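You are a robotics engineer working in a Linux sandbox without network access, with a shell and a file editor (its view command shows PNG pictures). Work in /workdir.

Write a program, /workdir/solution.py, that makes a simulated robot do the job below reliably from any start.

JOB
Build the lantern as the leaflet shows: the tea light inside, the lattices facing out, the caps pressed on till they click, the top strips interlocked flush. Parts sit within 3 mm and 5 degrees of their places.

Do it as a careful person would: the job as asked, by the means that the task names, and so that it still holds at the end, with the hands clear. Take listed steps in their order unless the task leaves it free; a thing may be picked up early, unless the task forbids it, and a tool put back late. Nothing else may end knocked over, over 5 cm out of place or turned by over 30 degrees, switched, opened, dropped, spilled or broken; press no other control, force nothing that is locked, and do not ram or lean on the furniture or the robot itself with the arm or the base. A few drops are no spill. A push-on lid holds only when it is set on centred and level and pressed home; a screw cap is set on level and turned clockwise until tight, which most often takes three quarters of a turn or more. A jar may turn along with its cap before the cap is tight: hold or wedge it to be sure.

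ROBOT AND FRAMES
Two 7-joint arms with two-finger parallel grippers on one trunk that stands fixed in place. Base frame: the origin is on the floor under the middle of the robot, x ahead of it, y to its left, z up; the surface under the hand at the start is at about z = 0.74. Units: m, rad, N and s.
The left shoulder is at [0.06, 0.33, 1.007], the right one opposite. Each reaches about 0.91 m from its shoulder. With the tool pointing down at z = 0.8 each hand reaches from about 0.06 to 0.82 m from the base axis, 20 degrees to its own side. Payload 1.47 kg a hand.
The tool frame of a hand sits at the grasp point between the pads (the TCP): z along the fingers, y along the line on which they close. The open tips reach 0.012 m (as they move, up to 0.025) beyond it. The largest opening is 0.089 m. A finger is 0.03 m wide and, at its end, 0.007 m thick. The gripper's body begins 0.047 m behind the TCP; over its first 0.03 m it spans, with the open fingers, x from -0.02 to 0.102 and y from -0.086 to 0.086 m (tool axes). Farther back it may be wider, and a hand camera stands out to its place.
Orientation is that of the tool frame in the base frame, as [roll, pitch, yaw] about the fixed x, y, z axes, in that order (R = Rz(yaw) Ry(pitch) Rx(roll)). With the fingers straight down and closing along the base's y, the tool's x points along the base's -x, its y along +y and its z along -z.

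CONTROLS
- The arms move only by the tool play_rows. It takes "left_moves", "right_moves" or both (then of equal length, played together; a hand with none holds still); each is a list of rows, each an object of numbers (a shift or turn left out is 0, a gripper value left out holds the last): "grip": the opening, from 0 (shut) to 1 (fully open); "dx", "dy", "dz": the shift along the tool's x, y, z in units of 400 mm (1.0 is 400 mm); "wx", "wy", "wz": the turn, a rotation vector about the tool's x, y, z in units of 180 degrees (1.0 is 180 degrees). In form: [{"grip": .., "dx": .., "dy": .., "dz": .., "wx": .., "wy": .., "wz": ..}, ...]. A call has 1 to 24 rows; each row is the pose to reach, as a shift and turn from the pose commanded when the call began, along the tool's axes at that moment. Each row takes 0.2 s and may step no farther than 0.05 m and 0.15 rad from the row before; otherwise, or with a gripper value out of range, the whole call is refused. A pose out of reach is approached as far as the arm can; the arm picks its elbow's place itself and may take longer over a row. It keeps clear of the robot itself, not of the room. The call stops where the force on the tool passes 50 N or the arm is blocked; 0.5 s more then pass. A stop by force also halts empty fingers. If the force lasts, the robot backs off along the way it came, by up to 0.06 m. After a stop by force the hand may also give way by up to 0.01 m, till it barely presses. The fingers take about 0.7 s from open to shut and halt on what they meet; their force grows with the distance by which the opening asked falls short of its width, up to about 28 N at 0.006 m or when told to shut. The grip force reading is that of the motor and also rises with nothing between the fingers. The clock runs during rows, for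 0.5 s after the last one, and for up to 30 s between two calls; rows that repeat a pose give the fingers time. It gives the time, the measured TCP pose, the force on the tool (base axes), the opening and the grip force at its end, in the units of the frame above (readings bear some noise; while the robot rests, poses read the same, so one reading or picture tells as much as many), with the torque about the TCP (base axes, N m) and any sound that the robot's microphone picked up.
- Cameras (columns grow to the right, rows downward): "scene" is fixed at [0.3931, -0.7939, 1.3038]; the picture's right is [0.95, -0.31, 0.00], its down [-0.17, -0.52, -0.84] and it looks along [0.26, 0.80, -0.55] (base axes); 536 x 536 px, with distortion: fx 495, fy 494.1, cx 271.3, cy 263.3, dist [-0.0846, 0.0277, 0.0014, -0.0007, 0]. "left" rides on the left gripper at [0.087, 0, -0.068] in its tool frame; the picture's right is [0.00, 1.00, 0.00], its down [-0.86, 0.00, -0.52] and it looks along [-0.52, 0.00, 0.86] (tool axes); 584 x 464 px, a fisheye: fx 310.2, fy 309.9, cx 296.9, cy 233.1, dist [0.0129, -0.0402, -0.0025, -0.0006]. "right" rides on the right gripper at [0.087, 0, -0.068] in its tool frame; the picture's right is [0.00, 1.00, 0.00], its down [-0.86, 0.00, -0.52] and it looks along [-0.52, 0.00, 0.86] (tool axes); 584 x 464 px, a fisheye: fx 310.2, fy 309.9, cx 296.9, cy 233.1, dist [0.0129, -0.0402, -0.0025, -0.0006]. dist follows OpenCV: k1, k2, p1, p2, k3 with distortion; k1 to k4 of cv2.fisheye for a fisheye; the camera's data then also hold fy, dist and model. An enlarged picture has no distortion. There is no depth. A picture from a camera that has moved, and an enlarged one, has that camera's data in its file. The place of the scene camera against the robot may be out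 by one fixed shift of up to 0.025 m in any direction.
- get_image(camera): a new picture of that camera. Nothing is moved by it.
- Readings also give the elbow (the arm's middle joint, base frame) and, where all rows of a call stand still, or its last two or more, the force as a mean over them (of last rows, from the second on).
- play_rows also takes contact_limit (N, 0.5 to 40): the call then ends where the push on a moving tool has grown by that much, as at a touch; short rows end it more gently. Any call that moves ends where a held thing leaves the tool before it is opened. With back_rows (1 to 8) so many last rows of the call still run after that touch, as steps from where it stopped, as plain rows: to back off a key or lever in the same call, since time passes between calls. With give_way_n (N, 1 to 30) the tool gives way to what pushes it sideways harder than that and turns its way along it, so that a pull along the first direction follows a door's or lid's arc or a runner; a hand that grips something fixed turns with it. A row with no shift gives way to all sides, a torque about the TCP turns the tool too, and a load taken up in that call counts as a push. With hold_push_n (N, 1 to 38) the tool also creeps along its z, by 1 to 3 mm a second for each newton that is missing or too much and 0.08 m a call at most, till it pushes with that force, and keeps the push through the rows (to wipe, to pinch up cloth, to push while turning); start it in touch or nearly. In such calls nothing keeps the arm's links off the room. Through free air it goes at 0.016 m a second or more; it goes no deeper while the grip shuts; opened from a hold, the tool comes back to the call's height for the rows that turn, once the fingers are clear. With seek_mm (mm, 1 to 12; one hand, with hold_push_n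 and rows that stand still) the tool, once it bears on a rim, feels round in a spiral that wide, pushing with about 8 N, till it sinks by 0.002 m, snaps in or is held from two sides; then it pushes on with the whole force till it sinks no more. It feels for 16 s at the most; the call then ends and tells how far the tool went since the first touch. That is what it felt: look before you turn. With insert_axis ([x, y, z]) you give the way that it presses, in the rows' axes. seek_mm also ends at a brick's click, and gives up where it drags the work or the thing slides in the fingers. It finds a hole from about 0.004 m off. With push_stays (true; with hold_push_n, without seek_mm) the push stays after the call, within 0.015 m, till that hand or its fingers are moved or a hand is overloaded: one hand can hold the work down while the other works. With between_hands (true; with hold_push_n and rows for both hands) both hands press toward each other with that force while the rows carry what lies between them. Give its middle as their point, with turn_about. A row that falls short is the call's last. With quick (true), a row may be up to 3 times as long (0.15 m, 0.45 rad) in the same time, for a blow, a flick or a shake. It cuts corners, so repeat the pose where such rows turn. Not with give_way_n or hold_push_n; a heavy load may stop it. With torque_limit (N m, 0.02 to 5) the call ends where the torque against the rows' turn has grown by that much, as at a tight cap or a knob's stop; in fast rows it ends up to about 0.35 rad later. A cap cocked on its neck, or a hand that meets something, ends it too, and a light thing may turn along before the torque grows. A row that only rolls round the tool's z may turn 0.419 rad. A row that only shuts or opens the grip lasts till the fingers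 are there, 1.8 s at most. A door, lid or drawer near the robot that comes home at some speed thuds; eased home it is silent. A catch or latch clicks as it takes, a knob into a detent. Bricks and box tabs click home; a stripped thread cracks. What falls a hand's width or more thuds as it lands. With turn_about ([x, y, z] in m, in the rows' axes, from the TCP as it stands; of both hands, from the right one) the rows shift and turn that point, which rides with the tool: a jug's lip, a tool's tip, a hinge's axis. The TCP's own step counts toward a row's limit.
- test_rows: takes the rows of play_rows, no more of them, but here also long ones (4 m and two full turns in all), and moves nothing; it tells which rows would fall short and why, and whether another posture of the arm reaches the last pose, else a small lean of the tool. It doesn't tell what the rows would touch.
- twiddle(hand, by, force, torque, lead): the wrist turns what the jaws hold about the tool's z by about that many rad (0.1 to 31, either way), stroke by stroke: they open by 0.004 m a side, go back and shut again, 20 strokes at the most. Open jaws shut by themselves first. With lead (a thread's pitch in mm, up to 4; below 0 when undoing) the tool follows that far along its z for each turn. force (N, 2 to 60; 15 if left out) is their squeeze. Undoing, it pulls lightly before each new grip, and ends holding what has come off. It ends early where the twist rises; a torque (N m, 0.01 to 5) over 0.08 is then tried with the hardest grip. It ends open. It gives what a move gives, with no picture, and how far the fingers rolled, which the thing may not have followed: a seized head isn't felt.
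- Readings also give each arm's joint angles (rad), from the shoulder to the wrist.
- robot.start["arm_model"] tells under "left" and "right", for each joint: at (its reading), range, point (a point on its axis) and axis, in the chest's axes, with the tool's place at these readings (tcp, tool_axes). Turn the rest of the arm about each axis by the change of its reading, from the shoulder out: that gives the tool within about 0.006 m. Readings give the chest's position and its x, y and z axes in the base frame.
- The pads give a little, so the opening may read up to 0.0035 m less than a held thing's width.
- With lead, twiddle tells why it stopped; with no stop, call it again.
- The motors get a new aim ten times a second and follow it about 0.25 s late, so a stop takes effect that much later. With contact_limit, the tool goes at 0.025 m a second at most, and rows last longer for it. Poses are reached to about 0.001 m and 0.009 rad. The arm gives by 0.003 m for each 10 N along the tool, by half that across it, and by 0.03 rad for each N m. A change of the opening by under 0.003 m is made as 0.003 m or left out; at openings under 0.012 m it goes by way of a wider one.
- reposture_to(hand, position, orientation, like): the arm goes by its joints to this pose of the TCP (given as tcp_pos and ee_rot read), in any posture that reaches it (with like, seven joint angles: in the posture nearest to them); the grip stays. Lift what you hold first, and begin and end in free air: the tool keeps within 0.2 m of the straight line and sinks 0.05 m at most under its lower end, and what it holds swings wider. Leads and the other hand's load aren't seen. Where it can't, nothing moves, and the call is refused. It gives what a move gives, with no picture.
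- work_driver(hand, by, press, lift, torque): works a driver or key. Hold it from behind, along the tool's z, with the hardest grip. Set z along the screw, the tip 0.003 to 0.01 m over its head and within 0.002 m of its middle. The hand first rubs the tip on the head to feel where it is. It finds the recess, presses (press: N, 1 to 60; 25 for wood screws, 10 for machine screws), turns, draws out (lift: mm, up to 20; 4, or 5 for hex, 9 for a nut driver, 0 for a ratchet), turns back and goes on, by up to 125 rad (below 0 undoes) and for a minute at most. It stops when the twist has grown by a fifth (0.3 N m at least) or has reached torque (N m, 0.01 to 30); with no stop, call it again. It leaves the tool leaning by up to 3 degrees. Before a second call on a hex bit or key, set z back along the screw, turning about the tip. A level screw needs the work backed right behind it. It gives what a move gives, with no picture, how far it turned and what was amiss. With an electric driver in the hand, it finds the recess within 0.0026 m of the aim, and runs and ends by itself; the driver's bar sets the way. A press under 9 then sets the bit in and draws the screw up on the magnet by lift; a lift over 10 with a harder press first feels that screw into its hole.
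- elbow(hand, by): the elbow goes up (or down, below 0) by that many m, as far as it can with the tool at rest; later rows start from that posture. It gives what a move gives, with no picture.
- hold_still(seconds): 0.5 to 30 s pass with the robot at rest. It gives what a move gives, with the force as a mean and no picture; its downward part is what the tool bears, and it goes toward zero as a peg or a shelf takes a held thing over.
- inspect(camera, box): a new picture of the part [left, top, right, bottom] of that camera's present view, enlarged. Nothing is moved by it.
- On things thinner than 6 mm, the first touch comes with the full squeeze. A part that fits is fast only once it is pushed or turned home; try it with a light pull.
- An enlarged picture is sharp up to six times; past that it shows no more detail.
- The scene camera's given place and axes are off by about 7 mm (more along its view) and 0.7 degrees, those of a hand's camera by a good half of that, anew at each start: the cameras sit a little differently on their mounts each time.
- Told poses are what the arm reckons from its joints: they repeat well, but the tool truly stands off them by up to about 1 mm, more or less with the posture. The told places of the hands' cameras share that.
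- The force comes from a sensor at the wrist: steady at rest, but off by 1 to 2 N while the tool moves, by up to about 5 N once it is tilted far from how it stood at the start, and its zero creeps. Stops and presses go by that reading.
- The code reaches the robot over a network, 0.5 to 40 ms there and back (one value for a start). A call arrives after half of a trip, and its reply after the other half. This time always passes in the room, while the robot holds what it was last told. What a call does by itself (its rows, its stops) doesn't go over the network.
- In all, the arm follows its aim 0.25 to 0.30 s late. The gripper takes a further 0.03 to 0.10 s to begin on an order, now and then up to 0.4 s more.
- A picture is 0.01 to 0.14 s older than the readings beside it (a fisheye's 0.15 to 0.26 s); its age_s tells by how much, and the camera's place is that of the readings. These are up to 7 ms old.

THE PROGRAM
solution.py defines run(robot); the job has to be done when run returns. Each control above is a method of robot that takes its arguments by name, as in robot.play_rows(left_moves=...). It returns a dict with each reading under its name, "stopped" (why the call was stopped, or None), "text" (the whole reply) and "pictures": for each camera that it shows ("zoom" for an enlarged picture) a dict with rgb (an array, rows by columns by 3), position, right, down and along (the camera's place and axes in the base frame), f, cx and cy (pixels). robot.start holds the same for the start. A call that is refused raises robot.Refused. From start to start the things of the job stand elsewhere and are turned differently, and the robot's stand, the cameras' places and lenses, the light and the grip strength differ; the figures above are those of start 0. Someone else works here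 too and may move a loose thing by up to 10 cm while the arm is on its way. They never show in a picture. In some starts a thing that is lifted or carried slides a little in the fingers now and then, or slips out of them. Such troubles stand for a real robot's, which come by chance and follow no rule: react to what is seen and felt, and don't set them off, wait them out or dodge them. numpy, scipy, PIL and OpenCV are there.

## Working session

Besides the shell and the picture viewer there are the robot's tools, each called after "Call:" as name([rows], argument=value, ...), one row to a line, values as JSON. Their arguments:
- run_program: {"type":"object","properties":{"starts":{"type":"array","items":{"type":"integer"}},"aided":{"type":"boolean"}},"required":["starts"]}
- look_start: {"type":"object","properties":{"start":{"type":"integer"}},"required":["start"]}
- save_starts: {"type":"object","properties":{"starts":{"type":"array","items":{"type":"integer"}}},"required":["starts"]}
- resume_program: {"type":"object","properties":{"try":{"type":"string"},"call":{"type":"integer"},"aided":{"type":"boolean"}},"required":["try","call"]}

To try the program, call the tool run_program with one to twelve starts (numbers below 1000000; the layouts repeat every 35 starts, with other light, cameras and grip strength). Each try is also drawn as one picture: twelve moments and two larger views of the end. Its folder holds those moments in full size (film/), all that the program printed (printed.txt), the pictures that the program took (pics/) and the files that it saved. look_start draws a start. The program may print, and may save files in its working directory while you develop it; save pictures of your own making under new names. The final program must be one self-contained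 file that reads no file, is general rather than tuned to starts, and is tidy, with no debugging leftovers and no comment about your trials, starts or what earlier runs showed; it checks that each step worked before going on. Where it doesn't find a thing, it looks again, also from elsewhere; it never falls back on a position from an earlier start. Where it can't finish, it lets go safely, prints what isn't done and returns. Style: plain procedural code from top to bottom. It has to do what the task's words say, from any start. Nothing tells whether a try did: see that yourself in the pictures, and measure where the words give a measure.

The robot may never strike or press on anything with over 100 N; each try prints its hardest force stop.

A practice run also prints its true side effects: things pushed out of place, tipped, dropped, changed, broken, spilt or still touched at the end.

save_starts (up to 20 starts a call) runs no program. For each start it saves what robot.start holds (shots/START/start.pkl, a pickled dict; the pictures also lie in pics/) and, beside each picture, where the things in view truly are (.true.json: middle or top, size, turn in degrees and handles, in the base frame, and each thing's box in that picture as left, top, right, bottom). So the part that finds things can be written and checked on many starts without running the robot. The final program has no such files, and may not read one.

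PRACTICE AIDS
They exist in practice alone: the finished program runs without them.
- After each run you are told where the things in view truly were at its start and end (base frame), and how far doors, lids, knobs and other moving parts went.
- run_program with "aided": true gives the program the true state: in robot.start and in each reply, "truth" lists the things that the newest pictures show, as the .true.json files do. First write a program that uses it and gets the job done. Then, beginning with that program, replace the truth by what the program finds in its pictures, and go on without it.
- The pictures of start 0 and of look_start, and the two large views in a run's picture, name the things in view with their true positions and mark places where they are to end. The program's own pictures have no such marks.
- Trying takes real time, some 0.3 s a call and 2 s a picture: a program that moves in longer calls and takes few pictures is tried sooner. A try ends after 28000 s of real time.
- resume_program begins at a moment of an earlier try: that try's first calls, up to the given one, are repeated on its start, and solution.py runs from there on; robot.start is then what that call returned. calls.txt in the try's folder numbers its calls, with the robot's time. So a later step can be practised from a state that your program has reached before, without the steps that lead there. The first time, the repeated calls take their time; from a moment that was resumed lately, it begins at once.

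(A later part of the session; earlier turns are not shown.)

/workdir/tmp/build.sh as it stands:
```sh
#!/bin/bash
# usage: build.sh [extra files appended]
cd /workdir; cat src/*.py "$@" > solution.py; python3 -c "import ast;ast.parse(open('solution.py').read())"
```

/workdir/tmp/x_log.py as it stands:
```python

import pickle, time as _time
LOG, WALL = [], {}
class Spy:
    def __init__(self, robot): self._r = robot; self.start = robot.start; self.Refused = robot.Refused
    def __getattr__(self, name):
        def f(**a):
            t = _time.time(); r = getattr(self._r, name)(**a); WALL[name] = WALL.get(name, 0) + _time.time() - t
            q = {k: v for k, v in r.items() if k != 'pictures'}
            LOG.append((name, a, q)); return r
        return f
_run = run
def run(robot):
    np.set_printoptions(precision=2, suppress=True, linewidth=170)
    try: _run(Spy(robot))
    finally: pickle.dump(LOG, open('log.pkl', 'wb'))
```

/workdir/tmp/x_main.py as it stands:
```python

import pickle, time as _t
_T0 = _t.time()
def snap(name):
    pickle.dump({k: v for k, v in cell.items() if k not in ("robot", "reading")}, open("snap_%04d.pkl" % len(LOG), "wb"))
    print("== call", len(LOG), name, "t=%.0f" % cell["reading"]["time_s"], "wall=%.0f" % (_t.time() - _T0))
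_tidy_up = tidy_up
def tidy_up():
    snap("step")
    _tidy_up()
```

View /workdir/runs/054_start425/film.png

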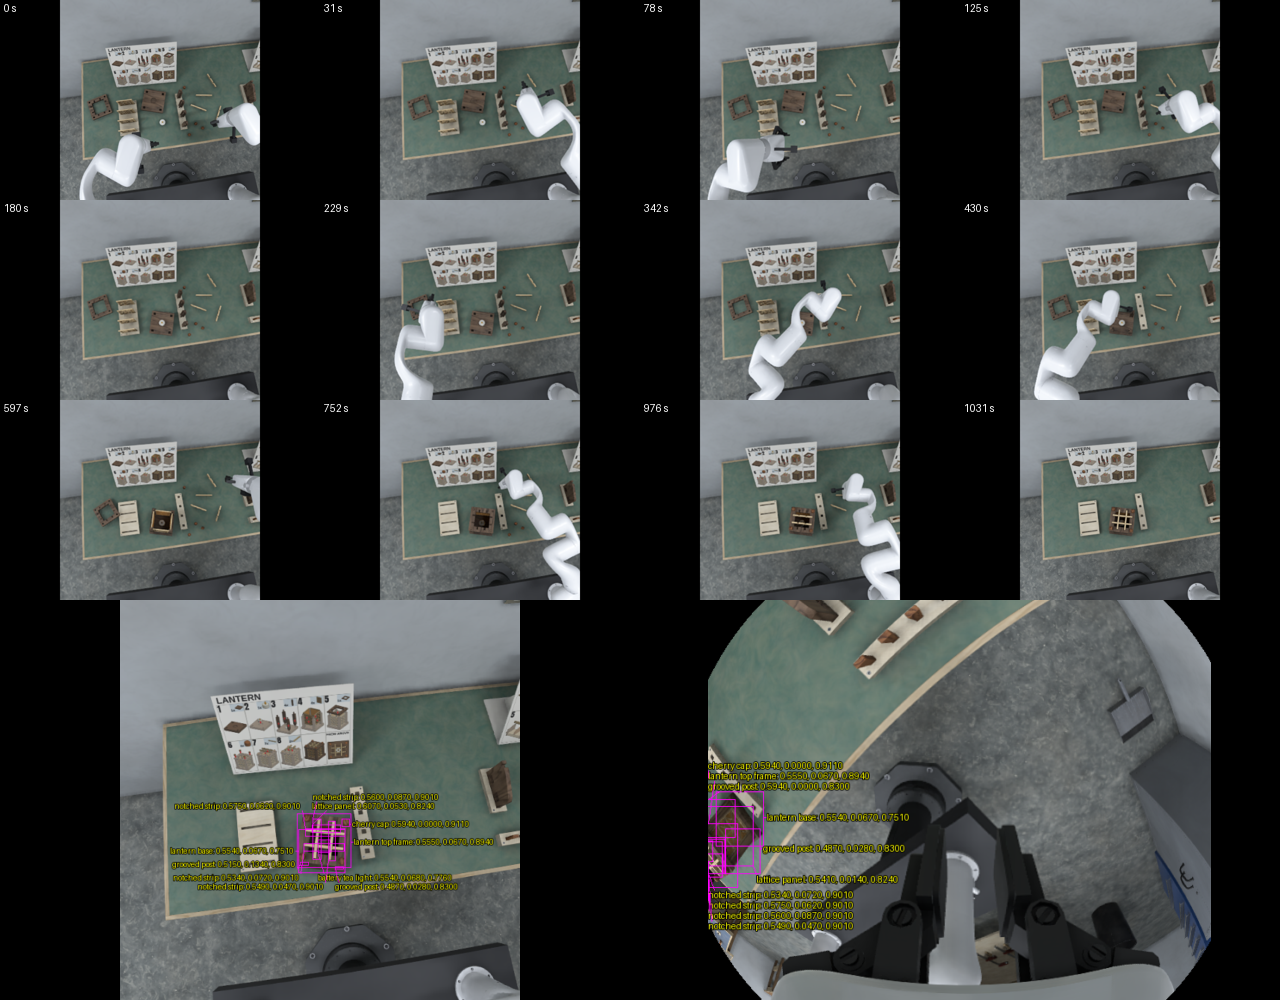

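Call:
run_program(starts=[434,435,436,437,440,441,444,445,446,448,451,452])

```text
start 434: the program ran to its end; ended at 725 s after 422 calls; force stops 0; side effects: none; picture: runs/055_start434/film.png
truly, at the start (base frame, m): 
truly, at the end (base frame, m): lantern base middle [0.544, 0.116, 0.751], turned -84.0 degrees; battery tea light middle [0.544, 0.116, 0.776], turned 160.0 degrees; grooved post middle [0.593, 0.177, 0.83], turned -174.0 degrees; lattice panel middle [0.599, 0.122, 0.824], turned 96.0 degrees; notched strip middle [0.546, 0.095, 0.901], turned -174.0 degrees; grooved post middle [0.605, 0.067, 0.83], turned 97.0 degrees; lattice panel middle [0.55, 0.061, 0.824], turned 6.0 degrees; notched strip middle [0.542, 0.137, 0.901], turned -174.0 degrees; grooved post middle [0.495, 0.055, 0.83], turned 6.0 degrees; lattice panel middle [0.489, 0.11, 0.824], turned -84.0 degrees; notched strip middle [0.523, 0.114, 0.901], turned -84.0 degrees; grooved post middle [0.483, 0.165, 0.83], turned -84.0 degrees; lattice panel middle [0.538, 0.171, 0.824], turned -174.0 degrees; notched strip middle [0.565, 0.118, 0.901], turned -84.0 degrees; lantern top frame middle [0.544, 0.116, 0.894], turned 6.0 degrees; cherry cap middle [0.495, 0.055, 0.911], turned 170.0 degrees
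The lantern is built.

start 435: the program ran to its end; ended at 709 s after 415 calls; force stops 0; side effects: none; picture: runs/055_start435/film.png
truly, at the start (base frame, m): 
truly, at the end (base frame, m): lantern base middle [0.53, 0.081, 0.751], turned 113.0 degrees; battery tea light middle [0.53, 0.081, 0.776], turned -128.0 degrees; grooved post middle [0.559, 0.153, 0.83], turned -157.0 degrees; lattice panel middle [0.551, 0.03, 0.824], turned 23.0 degrees; notched strip middle [0.549, 0.089, 0.901], turned 113.0 degrees; grooved post middle [0.5, 0.009, 0.83], turned 23.0 degrees; lattice panel middle [0.581, 0.102, 0.824], turned 112.0 degrees; notched strip middle [0.511, 0.073, 0.901], turned 113.0 degrees; grooved post middle [0.602, 0.052, 0.83], turned 113.0 degrees; lattice panel middle [0.509, 0.132, 0.824], turned -157.0 degrees; notched strip middle [0.538, 0.062, 0.901], turned -157.0 degrees; grooved post middle [0.458, 0.111, 0.83], turned -67.0 degrees; lattice panel middle [0.479, 0.059, 0.824], turned -67.0 degrees; notched strip middle [0.522, 0.1, 0.901], turned -157.0 degrees; lantern top frame middle [0.53, 0.081, 0.894], turned 113.0 degrees; cherry cap middle [0.458, 0.111, 0.911], turned -131.0 degrees
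The lantern is built.

start 436: the program ran to its end; ended at 902 s after 489 calls; force stops 0; side effects: none; picture: runs/055_start436/film.png
truly, at the start (base frame, m): 
truly, at the end (base frame, m): lantern base middle [0.506, 0.151, 0.751], turned -91.0 degrees; battery tea light middle [0.506, 0.151, 0.776], turned 133.0 degrees; grooved post middle [0.451, 0.206, 0.83], turned -90.0 degrees; lattice panel middle [0.507, 0.205, 0.824], turned 180.0 degrees; notched strip middle [0.506, 0.13, 0.901], turned 180.0 degrees; grooved post middle [0.561, 0.205, 0.83], turned 179.0 degrees; lattice panel middle [0.506, 0.096, 0.824], turned 0.0 degrees; notched strip middle [0.506, 0.172, 0.901], turned 0.0 degrees; grooved post middle [0.45, 0.096, 0.83], turned 0.0 degrees; lattice panel middle [0.451, 0.151, 0.824], turned -90.0 degrees; notched strip middle [0.527, 0.151, 0.901], turned -91.0 degrees; grooved post middle [0.56, 0.095, 0.83], turned 89.0 degrees; lattice panel middle [0.561, 0.15, 0.824], turned 89.0 degrees; notched strip middle [0.485, 0.151, 0.901], turned -91.0 degrees; lantern top frame middle [0.506, 0.151, 0.894], turned -1.0 degrees; cherry cap middle [0.451, 0.206, 0.911], turned 30.0 degrees
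Trouble: the light is not where it was
The lantern is built.

start 437: the program ran to its end; ended at 755 s after 432 calls; force stops 0; side effects: none; picture: runs/055_start437/film.png
truly, at the start (base frame, m): 
truly, at the end (base frame, m): lantern base middle [0.459, 0.184, 0.751], turned 68.0 degrees; battery tea light middle [0.459, 0.183, 0.776], turned -176.0 degrees; grooved post middle [0.429, 0.256, 0.83], turned -113.0 degrees; lattice panel middle [0.48, 0.234, 0.824], turned 157.0 degrees; notched strip middle [0.451, 0.165, 0.901], turned -22.0 degrees; grooved post middle [0.387, 0.153, 0.83], turned -22.0 degrees; lattice panel middle [0.438, 0.132, 0.824], turned -22.0 degrees; notched strip middle [0.467, 0.204, 0.901], turned -22.0 degrees; grooved post middle [0.489, 0.112, 0.83], turned 68.0 degrees; lattice panel middle [0.51, 0.163, 0.824], turned 67.0 degrees; notched strip middle [0.479, 0.176, 0.901], turned 68.0 degrees; grooved post middle [0.531, 0.214, 0.83], turned 158.0 degrees; lattice panel middle [0.408, 0.205, 0.824], turned -113.0 degrees; notched strip middle [0.439, 0.192, 0.901], turned 68.0 degrees; lantern top frame middle [0.459, 0.184, 0.894], turned -112.0 degrees; cherry cap middle [0.387, 0.153, 0.911], turned 75.0 degrees
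The lantern is built.

start 440: the program ran to its end; ended at 730 s after 431 calls; force stops 0; side effects: none; picture: runs/055_start440/film.png
truly, at the start (base frame, m): 
truly, at the end (base frame, m): lantern base middle [0.499, 0.162, 0.751], turned -21.0 degrees; battery tea light middle [0.5, 0.163, 0.776], turned -137.0 degrees; grooved post middle [0.468, 0.233, 0.83], turned -111.0 degrees; lattice panel middle [0.52, 0.213, 0.824], turned 159.0 degrees; notched strip middle [0.492, 0.143, 0.901], turned 159.0 degrees; grooved post middle [0.531, 0.091, 0.83], turned 69.0 degrees; lattice panel middle [0.48, 0.11, 0.824], turned -21.0 degrees; notched strip middle [0.508, 0.182, 0.901], turned -21.0 degrees; grooved post middle [0.428, 0.131, 0.83], turned -21.0 degrees; lattice panel middle [0.551, 0.142, 0.824], turned 69.0 degrees; notched strip middle [0.48, 0.169, 0.901], turned -111.0 degrees; grooved post middle [0.571, 0.194, 0.83], turned 159.0 degrees; lattice panel middle [0.448, 0.182, 0.824], turned -111.0 degrees; notched strip middle [0.519, 0.155, 0.901], turned 69.0 degrees; lantern top frame middle [0.5, 0.162, 0.894], turned -111.0 degrees; cherry cap middle [0.428, 0.131, 0.911], turned 153.0 degrees
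The lantern is built.

start 441: the program ran to its end; ended at 787 s after 472 calls; force stops 0; side effects: none; picture: runs/055_start441/film.png
truly, at the start (base frame, m): 
truly, at the end (base frame, m): lantern base middle [0.545, 0.034, 0.751], turned 116.0 degrees; battery tea light middle [0.546, 0.034, 0.776], turned -151.0 degrees; grooved post middle [0.57, 0.107, 0.83], turned -154.0 degrees; lattice panel middle [0.595, 0.057, 0.824], turned 116.0 degrees; notched strip middle [0.564, 0.043, 0.901], turned -64.0 degrees; grooved post middle [0.619, 0.008, 0.83], turned 116.0 degrees; lattice panel middle [0.57, -0.016, 0.824], turned 27.0 degrees; notched strip middle [0.526, 0.025, 0.901], turned -64.0 degrees; grooved post middle [0.52, -0.04, 0.83], turned 26.0 degrees; lattice panel middle [0.496, 0.009, 0.824], turned -64.0 degrees; notched strip middle [0.536, 0.053, 0.901], turned -154.0 degrees; grooved post middle [0.471, 0.058, 0.83], turned -64.0 degrees; lattice panel middle [0.521, 0.083, 0.824], turned -154.0 degrees; notched strip middle [0.555, 0.015, 0.901], turned 26.0 degrees; lantern top frame middle [0.545, 0.034, 0.894], turned 116.0 degrees; cherry cap middle [0.471, 0.058, 0.911], turned 101.0 degrees
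The lantern is built.

start 444: the program ran to its end; ended at 678 s after 412 calls; force stops 0; side effects: none; picture: runs/055_start444/film.png
truly, at the start (base frame, m): 
truly, at the end (base frame, m): lantern base middle [0.463, 0.206, 0.751], turned 92.0 degrees; battery tea light middle [0.463, 0.206, 0.776], turned -75.0 degrees; grooved post middle [0.407, 0.259, 0.83], turned -88.0 degrees; lattice panel middle [0.408, 0.204, 0.824], turned -88.0 degrees; notched strip middle [0.485, 0.206, 0.901], turned -88.0 degrees; grooved post middle [0.517, 0.263, 0.83], turned -178.0 degrees; lattice panel middle [0.465, 0.151, 0.824], turned 2.0 degrees; notched strip middle [0.443, 0.205, 0.901], turned -88.0 degrees; grooved post middle [0.41, 0.149, 0.83], turned 1.0 degrees; lattice panel middle [0.519, 0.208, 0.824], turned 92.0 degrees; notched strip middle [0.463, 0.227, 0.901], turned 2.0 degrees; grooved post middle [0.52, 0.153, 0.83], turned 91.0 degrees; lattice panel middle [0.462, 0.261, 0.824], turned -178.0 degrees; notched strip middle [0.465, 0.185, 0.901], turned 2.0 degrees; lantern top frame middle [0.464, 0.206, 0.894], turned -88.0 degrees; cherry cap middle [0.407, 0.259, 0.911], turned 106.0 degrees
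The lantern is built.

start 445: the program ran to its end; ended at 914 s after 488 calls; force stops 0; side effects: none; picture: runs/055_start445/film.png
truly, at the start (base frame, m): 
truly, at the end (base frame, m): lantern base middle [0.562, 0.078, 0.751], turned -165.0 degrees; battery tea light middle [0.562, 0.078, 0.776], turned -14.0 degrees; grooved post middle [0.602, 0.145, 0.83], turned -166.0 degrees; lattice panel middle [0.615, 0.091, 0.824], turned 104.0 degrees; notched strip middle [0.582, 0.083, 0.901], turned 104.0 degrees; grooved post middle [0.629, 0.038, 0.83], turned 105.0 degrees; lattice panel middle [0.576, 0.024, 0.824], turned 15.0 degrees; notched strip middle [0.541, 0.073, 0.901], turned -75.0 degrees; grooved post middle [0.523, 0.01, 0.83], turned 14.0 degrees; lattice panel middle [0.509, 0.063, 0.824], turned -76.0 degrees; notched strip middle [0.556, 0.098, 0.901], turned -165.0 degrees; grooved post middle [0.495, 0.117, 0.83], turned -75.0 degrees; lattice panel middle [0.549, 0.131, 0.824], turned -165.0 degrees; notched strip middle [0.567, 0.057, 0.901], turned -165.0 degrees; lantern top frame middle [0.562, 0.078, 0.894], turned -166.0 degrees; cherry cap middle [0.523, 0.01, 0.911], turned 176.0 degrees
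Trouble: the cap is not where it was
The lantern is built.

start 446: the program ran to its end; ended at 752 s after 438 calls; force stops 0; side effects: none; picture: runs/055_start446/film.png
truly, at the start (base frame, m): 
truly, at the end (base frame, m): lantern base middle [0.455, 0.201, 0.751], turned -91.0 degrees; battery tea light middle [0.455, 0.201, 0.776], turned 152.0 degrees; grooved post middle [0.401, 0.258, 0.83], turned -91.0 degrees; lattice panel middle [0.4, 0.202, 0.824], turned -91.0 degrees; notched strip middle [0.477, 0.201, 0.901], turned -91.0 degrees; grooved post middle [0.399, 0.148, 0.83], turned -1.0 degrees; lattice panel middle [0.454, 0.147, 0.824], turned -1.0 degrees; notched strip middle [0.435, 0.202, 0.901], turned 89.0 degrees; grooved post middle [0.511, 0.255, 0.83], turned 179.0 degrees; lattice panel middle [0.51, 0.2, 0.824], turned 88.0 degrees; notched strip middle [0.456, 0.222, 0.901], turned -1.0 degrees; grooved post middle [0.509, 0.145, 0.83], turned 89.0 degrees; lattice panel middle [0.457, 0.256, 0.824], turned 179.0 degrees; notched strip middle [0.455, 0.181, 0.901], turned -1.0 degrees; lantern top frame middle [0.455, 0.202, 0.894], turned 179.0 degrees; cherry cap middle [0.511, 0.255, 0.911], turned -55.0 degrees
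The lantern is built.

start 448: the program ran to its end; ended at 896 s after 488 calls; force stops 0; side effects: none; picture: runs/055_start448/film.png
truly, at the start (base frame, m): 
truly, at the end (base frame, m): lantern base middle [0.528, 0.078, 0.751], turned -116.0 degrees; battery tea light middle [0.529, 0.078, 0.776], turned 132.0 degrees; grooved post middle [0.503, 0.152, 0.83], turned -116.0 degrees; lattice panel middle [0.578, 0.055, 0.824], turned 64.0 degrees; notched strip middle [0.51, 0.088, 0.901], turned -115.0 degrees; grooved post middle [0.602, 0.104, 0.83], turned 155.0 degrees; lattice panel middle [0.552, 0.128, 0.824], turned 155.0 degrees; notched strip middle [0.548, 0.07, 0.901], turned -115.0 degrees; grooved post middle [0.554, 0.005, 0.83], turned 64.0 degrees; lattice panel middle [0.505, 0.028, 0.824], turned -26.0 degrees; notched strip middle [0.538, 0.098, 0.901], turned -26.0 degrees; grooved post middle [0.455, 0.052, 0.83], turned -26.0 degrees; lattice panel middle [0.479, 0.102, 0.824], turned -116.0 degrees; notched strip middle [0.52, 0.06, 0.901], turned 154.0 degrees; lantern top frame middle [0.529, 0.079, 0.894], turned 64.0 degrees; cherry cap middle [0.554, 0.005, 0.911], turned -119.0 degrees
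Trouble: the cap is not where it was
The lantern is built.

start 451: the program ran to its end; ended at 764 s after 444 calls; force stops 0; side effects: none; picture: runs/055_start451/film.png
truly, at the start (base frame, m): 
truly, at the end (base frame, m): lantern base middle [0.558, 0.07, 0.751], turned 97.0 degrees; battery tea light middle [0.558, 0.069, 0.776], turned 111.0 degrees; grooved post middle [0.606, 0.131, 0.83], turned -173.0 degrees; lattice panel middle [0.613, 0.076, 0.824], turned 97.0 degrees; notched strip middle [0.538, 0.067, 0.901], turned -83.0 degrees; grooved post middle [0.619, 0.022, 0.83], turned 98.0 degrees; lattice panel middle [0.565, 0.015, 0.824], turned 7.0 degrees; notched strip middle [0.579, 0.072, 0.901], turned -83.0 degrees; grooved post middle [0.51, 0.008, 0.83], turned 7.0 degrees; lattice panel middle [0.552, 0.125, 0.824], turned -173.0 degrees; notched strip middle [0.556, 0.091, 0.901], turned 7.0 degrees; grooved post middle [0.497, 0.117, 0.83], turned -83.0 degrees; lattice panel middle [0.503, 0.062, 0.824], turned -83.0 degrees; notched strip middle [0.561, 0.049, 0.901], turned -173.0 degrees; lantern top frame middle [0.558, 0.07, 0.894], turned -83.0 degrees; cherry cap middle [0.606, 0.131, 0.911], turned -44.0 degrees
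The lantern is built.

start 452: the program ran to its end; ended at 809 s after 462 calls; force stops 0; side effects: none; picture: runs/055_start452/film.png
truly, at the start (base frame, m): 
truly, at the end (base frame, m): lantern base middle [0.551, 0.065, 0.751], turned 171.0 degrees; battery tea light middle [0.551, 0.065, 0.776], turned 77.0 degrees; grooved post middle [0.488, 0.019, 0.83], turned -9.0 degrees; lattice panel middle [0.605, 0.056, 0.824], turned 80.0 degrees; notched strip middle [0.53, 0.068, 0.901], turned -99.0 degrees; grooved post middle [0.614, 0.11, 0.83], turned 170.0 degrees; lattice panel middle [0.542, 0.01, 0.824], turned -9.0 degrees; notched strip middle [0.572, 0.061, 0.901], turned -99.0 degrees; grooved post middle [0.596, 0.001, 0.83], turned 81.0 degrees; lattice panel middle [0.56, 0.119, 0.824], turned 171.0 degrees; notched strip middle [0.548, 0.044, 0.901], turned 170.0 degrees; grooved post middle [0.506, 0.128, 0.83], turned -99.0 degrees; lattice panel middle [0.497, 0.073, 0.824], turned -100.0 degrees; notched strip middle [0.554, 0.085, 0.901], turned 170.0 degrees; lantern top frame middle [0.551, 0.064, 0.894], turned -9.0 degrees; cherry cap middle [0.596, 0.001, 0.911], turned 100.0 degrees
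The lantern is built.
```

```bash
cd /workdir && python - <<'E'
import glob
from PIL import Image, ImageDraw
ds=sorted(glob.glob('runs/055_start*'))
W=400
M=Image.new('RGB',(4*W,3*W))
for k,d in enumerate(ds):
    p=sorted(glob.glob(d+'/pics/*.png'))[-1]
    im=Image.open(p).convert('RGB'); im.thumbnail((W,W))
    ImageDraw.Draw(im).text((4,4),d[-3:],fill=(255,255,0))
    M.paste(im,((k%4)*W,(k//4)*W))
M.save('tmp/last055.jpg',quality=88)
E
```

```text
(no output)
```

View /workdir/tmp/last055.jpg

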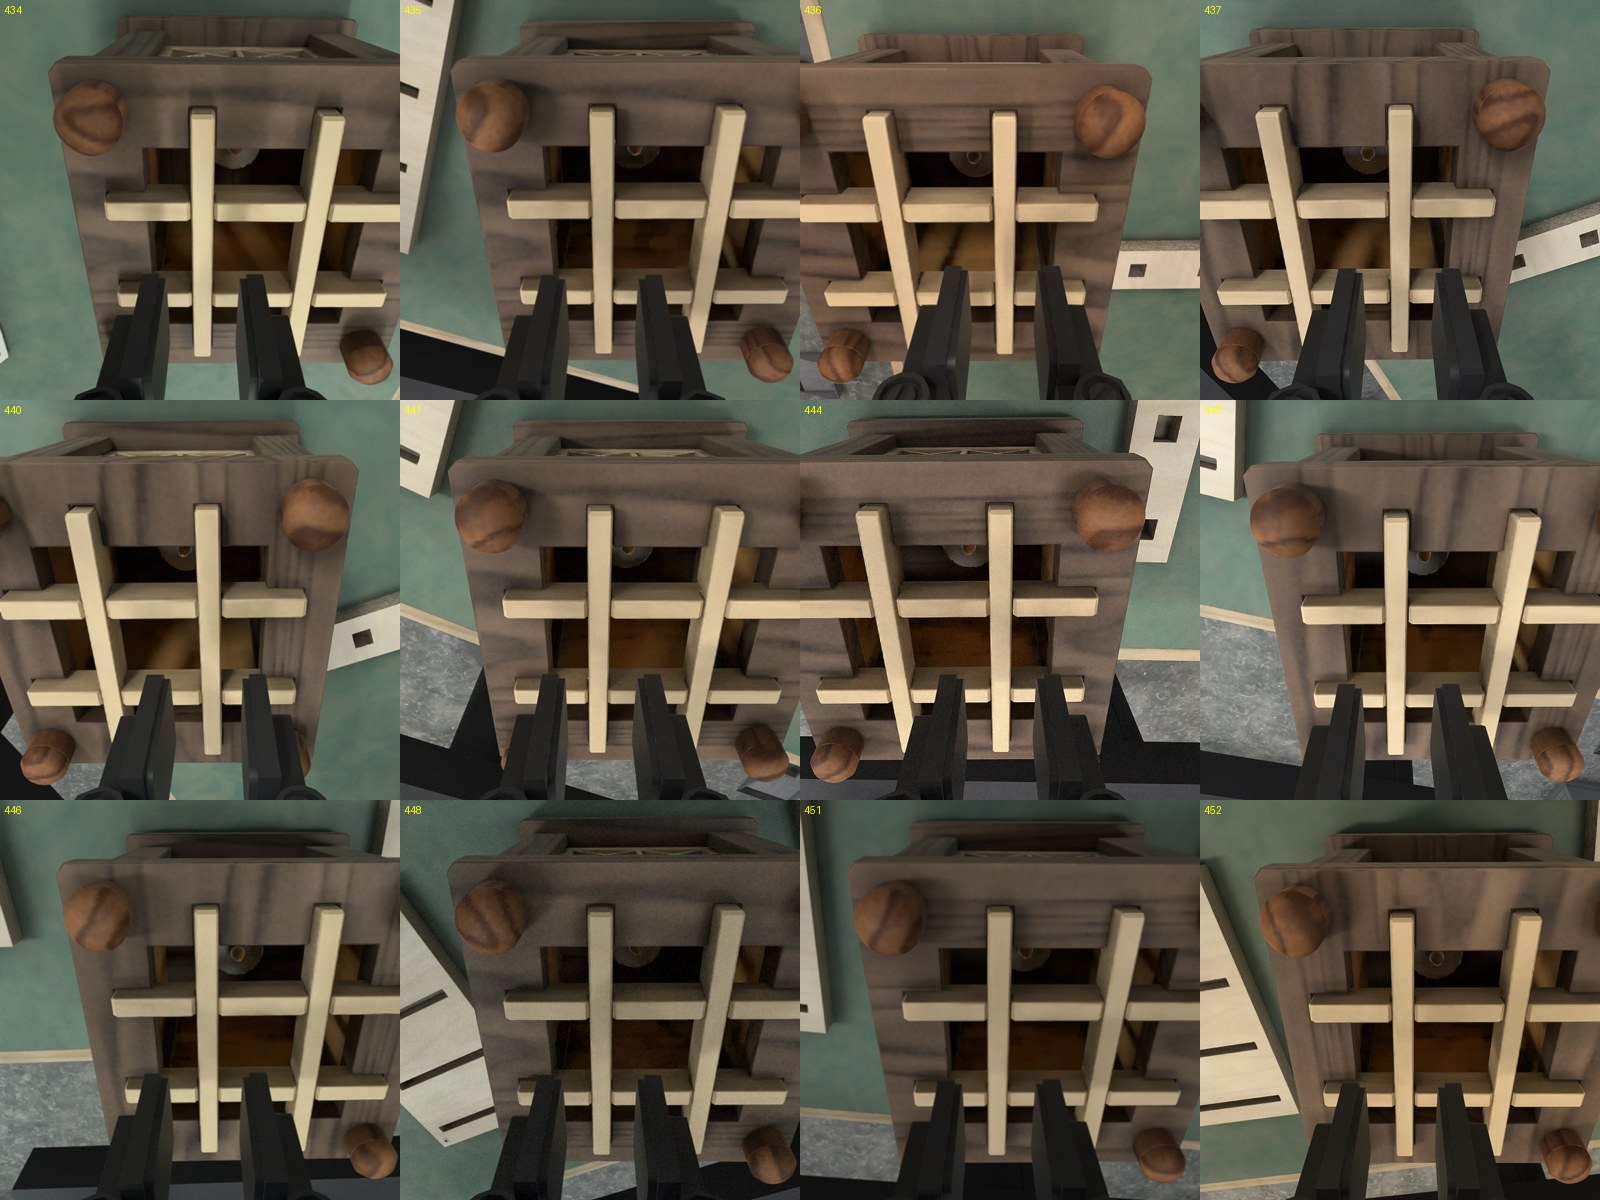

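Call:
run_program(starts=[70000,140001,210002,280003,350004,420005,490006,560007,630008,700009,770010,840011])

```text
start 70000: the program ran to its end; ended at 697 s after 417 calls; force stops 0; side effects: none; picture: runs/056_start70000/film.png
truly, at the start (base frame, m): lantern base middle [0.615, 0.077, 0.751], turned -153.0 degrees; battery tea light middle [0.455, 0.028, 0.76], turned -34.0 degrees; grooved post middle [0.47, -0.07, 0.826], turned -180.0 degrees; lattice panel middle [0.48, 0.28, 0.806], turned -90.0 degrees; notched strip middle [0.853, -0.219, 0.748], turned 20.0 degrees; grooved post middle [0.535, -0.07, 0.826], turned 90.0 degrees; lattice panel middle [0.54, 0.28, 0.806], turned -90.0 degrees; notched strip middle [0.398, -0.373, 0.748], turned 131.0 degrees; grooved post middle [0.6, -0.07, 0.826], turned 90.0 degrees; lattice panel middle [0.6, 0.28, 0.806], turned -90.0 degrees; notched strip middle [0.59, -0.237, 0.748], turned -105.0 degrees; grooved post middle [0.665, -0.07, 0.826], turned -180.0 degrees; lattice panel middle [0.66, 0.28, 0.806], turned -90.0 degrees; notched strip middle [0.513, -0.232, 0.748], turned -97.0 degrees; lantern top frame middle [0.616, 0.46, 0.747], turned 167.0 degrees; cherry cap middle [0.478, -0.121, 0.749], turned -89.0 degrees
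truly, at the end (base frame, m): lantern base middle [0.546, 0.088, 0.751], turned -151.0 degrees; battery tea light middle [0.545, 0.088, 0.776], turned -36.0 degrees; grooved post middle [0.568, 0.163, 0.83], turned -152.0 degrees; lattice panel middle [0.573, 0.04, 0.824], turned 28.0 degrees; notched strip middle [0.527, 0.078, 0.901], turned 119.0 degrees; grooved post middle [0.62, 0.066, 0.83], turned 119.0 degrees; lattice panel middle [0.594, 0.114, 0.824], turned 118.0 degrees; notched strip middle [0.564, 0.099, 0.901], turned 119.0 degrees; grooved post middle [0.524, 0.013, 0.83], turned 29.0 degrees; lattice panel middle [0.52, 0.137, 0.824], turned -152.0 degrees; notched strip middle [0.556, 0.07, 0.901], turned -151.0 degrees; grooved post middle [0.471, 0.11, 0.83], turned -62.0 degrees; lattice panel middle [0.498, 0.062, 0.824], turned -62.0 degrees; notched strip middle [0.536, 0.107, 0.901], turned -151.0 degrees; lantern top frame middle [0.546, 0.088, 0.894], turned 119.0 degrees; cherry cap middle [0.568, 0.163, 0.911], turned 61.0 degrees
The lantern is built.

start 140001: the program ran to its end; ended at 683 s after 412 calls; force stops 0; side effects: none; picture: runs/056_start140001/film.png
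truly, at the start (base frame, m): lantern base middle [0.699, 0.162, 0.751], turned 37.0 degrees; battery tea light middle [0.476, 0.234, 0.76], turned -155.0 degrees; grooved post middle [0.52, 0.03, 0.826], turned -180.0 degrees; lattice panel middle [0.53, 0.38, 0.806], turned -90.0 degrees; notched strip middle [0.869, -0.062, 0.748], turned -37.0 degrees; grooved post middle [0.585, 0.03, 0.826], turned 90.0 degrees; lattice panel middle [0.59, 0.38, 0.806], turned -90.0 degrees; notched strip middle [0.519, -0.196, 0.748], turned 42.0 degrees; grooved post middle [0.65, 0.03, 0.826], turned 90.0 degrees; lattice panel middle [0.65, 0.38, 0.806], turned -90.0 degrees; notched strip middle [0.639, -0.072, 0.748], turned -76.0 degrees; grooved post middle [0.715, 0.03, 0.826], turned -180.0 degrees; lattice panel middle [0.71, 0.38, 0.806], turned -90.0 degrees; notched strip middle [0.595, -0.088, 0.748], turned -95.0 degrees; lantern top frame middle [0.589, 0.589, 0.747], turned -76.0 degrees; cherry cap middle [0.521, -0.055, 0.749], turned -156.0 degrees
truly, at the end (base frame, m): lantern base middle [0.6, 0.18, 0.751], turned 43.0 degrees; battery tea light middle [0.6, 0.181, 0.776], turned -172.0 degrees; grooved post middle [0.603, 0.258, 0.83], turned -137.0 degrees; lattice panel middle [0.638, 0.14, 0.824], turned 43.0 degrees; notched strip middle [0.586, 0.196, 0.901], turned 43.0 degrees; grooved post middle [0.522, 0.183, 0.83], turned -48.0 degrees; lattice panel middle [0.641, 0.218, 0.824], turned 133.0 degrees; notched strip middle [0.614, 0.166, 0.901], turned 43.0 degrees; grooved post middle [0.597, 0.103, 0.83], turned 42.0 degrees; lattice panel middle [0.562, 0.221, 0.824], turned -137.0 degrees; notched strip middle [0.585, 0.167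, 0.901], turned -47.0 degrees; grooved post middle [0.678, 0.178, 0.83], turned 133.0 degrees; lattice panel middle [0.56, 0.143, 0.824], turned -47.0 degrees; notched strip middle [0.616, 0.195, 0.901], turned -47.0 degrees; lantern top frame middle [0.6, 0.181, 0.894], turned -137.0 degrees; cherry cap middle [0.603, 0.258, 0.911], turned -141.0 degrees
The lantern is built.

start 210002: the program ran to its end; ended at 732 s after 431 calls; force stops 0; side effects: none; picture: runs/056_start210002/film.png
truly, at the start (base frame, m): 
truly, at the end (base frame, m): lantern base middle [0.458, 0.18, 0.751], turned -90.0 degrees; battery tea light middle [0.459, 0.18, 0.776], turned -80.0 degrees; grooved post middle [0.403, 0.235, 0.83], turned -90.0 degrees; lattice panel middle [0.513, 0.18, 0.824], turned 90.0 degrees; notched strip middle [0.458, 0.158, 0.901], turned 180.0 degrees; grooved post middle [0.513, 0.235, 0.83], turned 180.0 degrees; lattice panel middle [0.459, 0.235, 0.824], turned -180.0 degrees; notched strip middle [0.459, 0.2, 0.901], turned 180.0 degrees; grooved post middle [0.403, 0.125, 0.83], turned 0.0 degrees; lattice panel middle [0.459, 0.125, 0.824], turned 0.0 degrees; notched strip middle [0.438, 0.18, 0.901], turned -90.0 degrees; grooved post middle [0.513, 0.124, 0.83], turned 90.0 degrees; lattice panel middle [0.403, 0.18, 0.824], turned -90.0 degrees; notched strip middle [0.479, 0.18, 0.901], turned 90.0 degrees; lantern top frame middle [0.458, 0.18, 0.894], turned -90.0 degrees; cherry cap middle [0.403, 0.125, 0.911], turned 121.0 degrees
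The lantern is built.

start 280003: the program ran to its end; ended at 716 s after 407 calls; force stops 0; side effects: none; picture: runs/056_start280003/film.png
truly, at the start (base frame, m): 
truly, at the end (base frame, m): lantern base middle [0.548, 0.04, 0.751], turned 94.0 degrees; battery tea light middle [0.547, 0.04, 0.776], turned -134.0 degrees; grooved post middle [0.599, 0.099, 0.83], turned -176.0 degrees; lattice panel middle [0.603, 0.044, 0.824], turned 94.0 degrees; notched strip middle [0.57, 0.041, 0.901], turned 94.0 degrees; grooved post middle [0.497, -0.019, 0.83], turned 4.0 degrees; lattice panel middle [0.552, -0.015, 0.824], turned 4.0 degrees; notched strip middle [0.528, 0.039, 0.901], turned -86.0 degrees; grooved post middle [0.607, -0.011, 0.83], turned 94.0 degrees; lattice panel middle [0.545, 0.095, 0.824], turned -176.0 degrees; notched strip middle [0.547, 0.061, 0.901], turned 4.0 degrees; grooved post middle [0.49, 0.091, 0.83], turned -86.0 degrees; lattice panel middle [0.493, 0.036, 0.824], turned -86.0 degrees; notched strip middle [0.55, 0.019, 0.901], turned -176.0 degrees; lantern top frame middle [0.549, 0.04, 0.894], turned 94.0 degrees; cherry cap middle [0.607, -0.011, 0.911], turned -167.0 degrees
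The lantern is built.

start 350004: the program ran to its end; ended at 742 s after 432 calls; force stops 0; side effects: none; picture: runs/056_start350004/film.png
truly, at the start (base frame, m): 
truly, at the end (base frame, m): lantern base middle [0.515, 0.119, 0.751], turned 71.0 degrees; battery tea light middle [0.516, 0.12, 0.776], turned 45.0 degrees; grooved post middle [0.585, 0.154, 0.83], turned 161.0 degrees; lattice panel middle [0.534, 0.172, 0.824], turned 161.0 degrees; notched strip middle [0.523, 0.139, 0.901], turned -19.0 degrees; grooved post middle [0.446, 0.084, 0.83], turned -19.0 degrees; lattice panel middle [0.568, 0.102, 0.824], turned 71.0 degrees; notched strip middle [0.509, 0.099, 0.901], turned -19.0 degrees; grooved post middle [0.55, 0.049, 0.83], turned 72.0 degrees; lattice panel middle [0.463, 0.137, 0.824], turned -109.0 degrees; notched strip middle [0.496, 0.126, 0.901], turned -109.0 degrees; grooved post middle [0.481, 0.189, 0.83], turned -109.0 degrees; lattice panel middle [0.499, 0.067, 0.824], turned -19.0 degrees; notched strip middle [0.536, 0.112, 0.901], turned -109.0 degrees; lantern top frame middle [0.516, 0.119, 0.894], turned 161.0 degrees; cherry cap middle [0.55, 0.049, 0.911], turned 171.0 degrees
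Trouble: the post does not sit in its place
The lantern is built.

start 420005: the program ran to its end; ended at 780 s after 436 calls; force stops 0; side effects: none; picture: runs/056_start420005/film.png
truly, at the start (base frame, m): 
truly, at the end (base frame, m): lantern base middle [0.555, 0.067, 0.751], turned -105.0 degrees; battery tea light middle [0.555, 0.068, 0.776], turned -158.0 degrees; grooved post middle [0.623, 0.106, 0.83], turned 165.0 degrees; lattice panel middle [0.609, 0.053, 0.824], turned 75.0 degrees; notched strip middle [0.535, 0.073, 0.901], turned 75.0 degrees; grooved post middle [0.595, 0.0, 0.83], turned 75.0 degrees; lattice panel middle [0.57, 0.12, 0.824], turned 165.0 degrees; notched strip middle [0.576, 0.062, 0.901], turned 75.0 degrees; grooved post middle [0.488, 0.028, 0.83], turned -15.0 degrees; lattice panel middle [0.542, 0.014, 0.824], turned -15.0 degrees; notched strip middle [0.561, 0.088, 0.901], turned 165.0 degrees; grooved post middle [0.516, 0.135, 0.83], turned -105.0 degrees; lattice panel middle [0.502, 0.082, 0.824], turned -105.0 degrees; notched strip middle [0.551, 0.047, 0.901], turned 165.0 degrees; lantern top frame middle [0.556, 0.067, 0.894], turned 165.0 degrees; cherry cap middle [0.595, 0.0, 0.911], turned -116.0 degrees
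The lantern is built.

start 490006: the program ran to its end; ended at 780 s after 454 calls; force stops 0; side effects: none; picture: runs/056_start490006/film.png
truly, at the start (base frame, m): lantern base middle [0.679, 0.144, 0.751], turned -81.0 degrees; battery tea light middle [0.504, -0.125, 0.76], turned 76.0 degrees; grooved post middle [0.57, -0.02, 0.826], turned -180.0 degrees; lattice panel middle [0.58, 0.33, 0.806], turned -90.0 degrees; notched strip middle [0.606, -0.173, 0.748], turned 112.0 degrees; grooved post middle [0.635, -0.02, 0.826], turned 90.0 degrees; lattice panel middle [0.64, 0.33, 0.806], turned -90.0 degrees; notched strip middle [0.541, 0.174, 0.748], turned 66.0 degrees; grooved post middle [0.7, -0.02, 0.826], turned 90.0 degrees; lattice panel middle [0.7, 0.33, 0.806], turned -90.0 degrees; notched strip middle [0.679, -0.135, 0.748], turned -83.0 degrees; grooved post middle [0.765, -0.02, 0.826], turned -180.0 degrees; lattice panel middle [0.76, 0.33, 0.806], turned -90.0 degrees; notched strip middle [0.834, -0.075, 0.748], turned -77.0 degrees; lantern top frame middle [0.761, 0.523, 0.747], turned -32.0 degrees; cherry cap middle [0.545, -0.188, 0.749], turned 175.0 degrees
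truly, at the end (base frame, m): lantern base middle [0.56, 0.106, 0.751], turned -90.0 degrees; battery tea light middle [0.561, 0.106, 0.776], turned 46.0 degrees; grooved post middle [0.616, 0.16, 0.83], turned 180.0 degrees; lattice panel middle [0.616, 0.105, 0.824], turned 89.0 degrees; notched strip middle [0.539, 0.106, 0.901], turned -90.0 degrees; grooved post middle [0.505, 0.051, 0.83], turned 0.0 degrees; lattice panel middle [0.561, 0.05, 0.824], turned 0.0 degrees; notched strip middle [0.581, 0.106, 0.901], turned 89.0 degrees; grooved post middle [0.615, 0.05, 0.83], turned 90.0 degrees; lattice panel middle [0.506, 0.106, 0.824], turned -91.0 degrees; notched strip middle [0.56, 0.085, 0.901], turned 0.0 degrees; grooved post middle [0.506, 0.161, 0.83], turned -90.0 degrees; lattice panel middle [0.561, 0.161, 0.824], turned 180.0 degrees; notched strip middle [0.561, 0.127, 0.901], turned 179.0 degrees; lantern top frame middle [0.56, 0.106, 0.894], turned -90.0 degrees; cherry cap middle [0.616, 0.16, 0.911], turned 140.0 degrees
The lantern is built.

start 560007: the program ran to its end; ended at 856 s after 474 calls; force stops 0; side effects: none; picture: runs/056_start560007/film.png
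truly, at the start (base frame, m): 
truly, at the end (base frame, m): lantern base middle [0.519, 0.11, 0.751], turned -102.0 degrees; battery tea light middle [0.519, 0.109, 0.776], turned 62.0 degrees; grooved post middle [0.585, 0.151, 0.83], turned 168.0 degrees; lattice panel middle [0.573, 0.098, 0.824], turned 78.0 degrees; notched strip middle [0.524, 0.131, 0.901], turned 168.0 degrees; grooved post middle [0.454, 0.067, 0.83], turned -12.0 degrees; lattice panel middle [0.531, 0.164, 0.824], turned 168.0 degrees; notched strip middle [0.515, 0.09, 0.901], turned 168.0 degrees; grooved post middle [0.561, 0.044, 0.83], turned 78.0 degrees; lattice panel middle [0.465, 0.121, 0.824], turned -103.0 degrees; notched strip middle [0.539, 0.106, 0.901], turned -102.0 degrees; grooved post middle [0.477, 0.175, 0.83], turned -102.0 degrees; lattice panel middle [0.507, 0.056, 0.824], turned -12.0 degrees; notched strip middle [0.499, 0.114, 0.901], turned -103.0 degrees; lantern top frame middle [0.519, 0.11, 0.894], turned -102.0 degrees; cherry cap middle [0.477, 0.175, 0.911], turned -102.0 degrees
The lantern is built.

start 630008: the program ran to its end; ended at 853 s after 473 calls; force stops 0; side effects: none; picture: runs/056_start630008/film.png
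truly, at the start (base frame, m): lantern base middle [0.598, 0.05, 0.751], turned 14.0 degrees; battery tea light middle [0.355, 0.248, 0.76], turned 169.0 degrees; grooved post middle [0.42, -0.12, 0.826], turned -180.0 degrees; lattice panel middle [0.43, 0.23, 0.806], turned -90.0 degrees; notched strip middle [0.451, 0.095, 0.748], turned 120.0 degrees; grooved post middle [0.485, -0.12, 0.826], turned 90.0 degrees; lattice panel middle [0.49, 0.23, 0.806], turned -90.0 degrees; notched strip middle [0.428, -0.263, 0.748], turned 81.0 degrees; grooved post middle [0.55, -0.12, 0.826], turned 90.0 degrees; lattice panel middle [0.55, 0.23, 0.806], turned -90.0 degrees; notched strip middle [0.524, -0.239, 0.748], turned -62.0 degrees; grooved post middle [0.615, -0.12, 0.826], turned -180.0 degrees; lattice panel middle [0.61, 0.23, 0.806], turned -90.0 degrees; notched strip middle [0.582, -0.245, 0.748], turned -87.0 degrees; lantern top frame middle [0.596, 0.432, 0.747], turned -99.0 degrees; cherry cap middle [0.398, -0.354, 0.749], turned -96.0 degrees
truly, at the end (base frame, m): lantern base middle [0.551, 0.049, 0.751], turned 19.0 degrees; battery tea light middle [0.551, 0.05, 0.776], turned 128.0 degrees; grooved post middle [0.586, 0.119, 0.83], turned -161.0 degrees; lattice panel middle [0.604, 0.066, 0.824], turned 108.0 degrees; notched strip middle [0.571, 0.055, 0.901], turned 109.0 degrees; grooved post middle [0.621, 0.014, 0.83], turned 109.0 degrees; lattice panel middle [0.569, -0.003, 0.824], turned 18.0 degrees; notched strip middle [0.531, 0.042, 0.901], turned 109.0 degrees; grooved post middle [0.516, -0.021, 0.83], turned 19.0 degrees; lattice panel middle [0.534, 0.102, 0.824], turned -161.0 degrees; notched strip middle [0.544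, 0.069, 0.901], turned 19.0 degrees; grooved post middle [0.481, 0.084, 0.83], turned -71.0 degrees; lattice panel middle [0.499, 0.031, 0.824], turned -71.0 degrees; notched strip middle [0.558, 0.029, 0.901], turned 19.0 degrees; lantern top frame middle [0.551, 0.049, 0.894], turned -161.0 degrees; cherry cap middle [0.586, 0.119, 0.911], turned 43.0 degrees
Trouble: the frame is not in the fingers
The lantern is built.

start 700009: the program ran to its end; ended at 738 s after 424 calls; force stops 0; side effects: none; picture: runs/056_start700009/film.png
truly, at the start (base frame, m): lantern base middle [0.666, 0.038, 0.751], turned -91.0 degrees; battery tea light middle [0.46, 0.117, 0.76], turned 64.0 degrees; grooved post middle [0.52, -0.12, 0.826], turned -180.0 degrees; lattice panel middle [0.53, 0.23, 0.806], turned -90.0 degrees; notched strip middle [0.502, -0.016, 0.748], turned -46.0 degrees; grooved post middle [0.585, -0.12, 0.826], turned 90.0 degrees; lattice panel middle [0.59, 0.23, 0.806], turned -90.0 degrees; notched strip middle [0.798, -0.362, 0.748], turned -126.0 degrees; grooved post middle [0.65, -0.12, 0.826], turned 90.0 degrees; lattice panel middle [0.65, 0.23, 0.806], turned -90.0 degrees; notched strip middle [0.568, -0.267, 0.748], turned -60.0 degrees; grooved post middle [0.715, -0.12, 0.826], turned -180.0 degrees; lattice panel middle [0.71, 0.23, 0.806], turned -90.0 degrees; notched strip middle [0.649, -0.223, 0.748], turned -87.0 degrees; lantern top frame middle [0.658, 0.415, 0.747], turned 125.0 degrees; cherry cap middle [0.532, -0.421, 0.749], turned 72.0 degrees
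truly, at the end (base frame, m): lantern base middle [0.518, 0.008, 0.751], turned -97.0 degrees; battery tea light middle [0.519, 0.009, 0.776], turned 27.0 degrees; grooved post middle [0.457, -0.04, 0.83], turned -7.0 degrees; lattice panel middle [0.573, 0.001, 0.824], turned 83.0 degrees; notched strip middle [0.498, 0.011, 0.901], turned 83.0 degrees; grooved post middle [0.58, 0.056, 0.83], turned 173.0 degrees; lattice panel middle [0.512, -0.047, 0.824], turned -7.0 degrees; notched strip middle [0.54, 0.006, 0.901], turned -97.0 degrees; grooved post middle [0.567, -0.053, 0.83], turned 83.0 degrees; lattice panel middle [0.525, 0.062, 0.824], turned 173.0 degrees; notched strip middle [0.521, 0.029, 0.901], turned -7.0 degrees; grooved post middle [0.47, 0.069, 0.83], turned -97.0 degrees; lattice panel middle [0.464, 0.014, 0.824], turned -97.0 degrees; notched strip middle [0.516, -0.012, 0.901], turned -7.0 degrees; lantern top frame middle [0.519, 0.008, 0.894], turned -7.0 degrees; cherry cap middle [0.58, 0.056, 0.911], turned 126.0 degrees
The lantern is built.

start 770010: the program ran to its end; ended at 749 s after 436 calls; force stops 0; side effects: none; picture: runs/056_start770010/film.png
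truly, at the start (base frame, m): lantern base middle [0.69, 0.095, 0.751], turned 158.0 degrees; battery tea light middle [0.461, -0.021, 0.76], turned -134.0 degrees; grooved post middle [0.52, -0.07, 0.826], turned -180.0 degrees; lattice panel middle [0.53, 0.28, 0.806], turned -90.0 degrees; notched strip middle [0.852, -0.11, 0.748], turned 57.0 degrees; grooved post middle [0.585, -0.07, 0.826], turned 90.0 degrees; lattice panel middle [0.59, 0.28, 0.806], turned -90.0 degrees; notched strip middle [0.446, -0.286, 0.748], turned -61.0 degrees; grooved post middle [0.65, -0.07, 0.826], turned 90.0 degrees; lattice panel middle [0.65, 0.28, 0.806], turned -90.0 degrees; notched strip middle [0.591, -0.169, 0.748], turned -87.0 degrees; grooved post middle [0.715, -0.07, 0.826], turned -180.0 degrees; lattice panel middle [0.71, 0.28, 0.806], turned -90.0 degrees; notched strip middle [0.723, -0.177, 0.748], turned -79.0 degrees; lantern top frame middle [0.577, 0.478, 0.747], turned 154.0 degrees; cherry cap middle [0.747, -0.286, 0.749], turned -131.0 degrees
truly, at the end (base frame, m): lantern base middle [0.552, 0.072, 0.751], turned 160.0 degrees; battery tea light middle [0.552, 0.072, 0.776], turned 176.0 degrees; grooved post middle [0.623, 0.104, 0.83], turned 160.0 degrees; lattice panel middle [0.604, 0.052, 0.824], turned 70.0 degrees; notched strip middle [0.559, 0.091, 0.901], turned -20.0 degrees; grooved post middle [0.482, 0.039, 0.83], turned -20.0 degrees; lattice panel middle [0.572, 0.123, 0.824], turned 160.0 degrees; notched strip middle [0.545, 0.052, 0.901], turned -20.0 degrees; grooved post middle [0.585, 0.001, 0.83], turned 70.0 degrees; lattice panel middle [0.534, 0.02, 0.824], turned -20.0 degrees; notched strip middle [0.572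, 0.064, 0.901], turned -110.0 degrees; grooved post middle [0.519, 0.142, 0.83], turned -110.0 degrees; lattice panel middle [0.5, 0.091, 0.824], turned -110.0 degrees; notched strip middle [0.533, 0.079, 0.901], turned 70.0 degrees; lantern top frame middle [0.552, 0.071, 0.894], turned 70.0 degrees; cherry cap middle [0.482, 0.039, 0.911], turned 175.0 degrees
The lantern is built.

start 840011: the program ran to its end; ended at 677 s after 410 calls; force stops 0; side effects: none; picture: runs/056_start840011/film.png
truly, at the start (base frame, m): 
truly, at the end (base frame, m): lantern base middle [0.468, 0.158, 0.751], turned 99.0 degrees; battery tea light middle [0.468, 0.158, 0.776], turned 20.0 degrees; grooved post middle [0.515, 0.221, 0.83], turned -171.0 degrees; lattice panel middle [0.524, 0.166, 0.824], turned 99.0 degrees; notched strip middle [0.49, 0.161, 0.901], turned -81.0 degrees; grooved post middle [0.422, 0.095, 0.83], turned 8.0 degrees; lattice panel middle [0.461, 0.212, 0.824], turned -172.0 degrees; notched strip middle [0.448, 0.155, 0.901], turned 98.0 degrees; grooved post middle [0.531, 0.111, 0.83], turned 99.0 degrees; lattice panel middle [0.477, 0.104, 0.824], turned 9.0 degrees; notched strip middle [0.466, 0.179, 0.901], turned -172.0 degrees; grooved post middle [0.406, 0.204, 0.83], turned -81.0 degrees; lattice panel middle [0.414, 0.149, 0.824], turned -82.0 degrees; notched strip middle [0.472, 0.137, 0.901], turned 9.0 degrees; lantern top frame middle [0.469, 0.158, 0.894], turned 99.0 degrees; cherry cap middle [0.422, 0.095, 0.911], turned 129.0 degrees
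The lantern is built.
```

```bash
cd /workdir && bash tmp/build.sh tmp/x_main.py tmp/x_trace.py tmp/x_log.py && wc -l solution.py
```

```text
2596 solution.py
```

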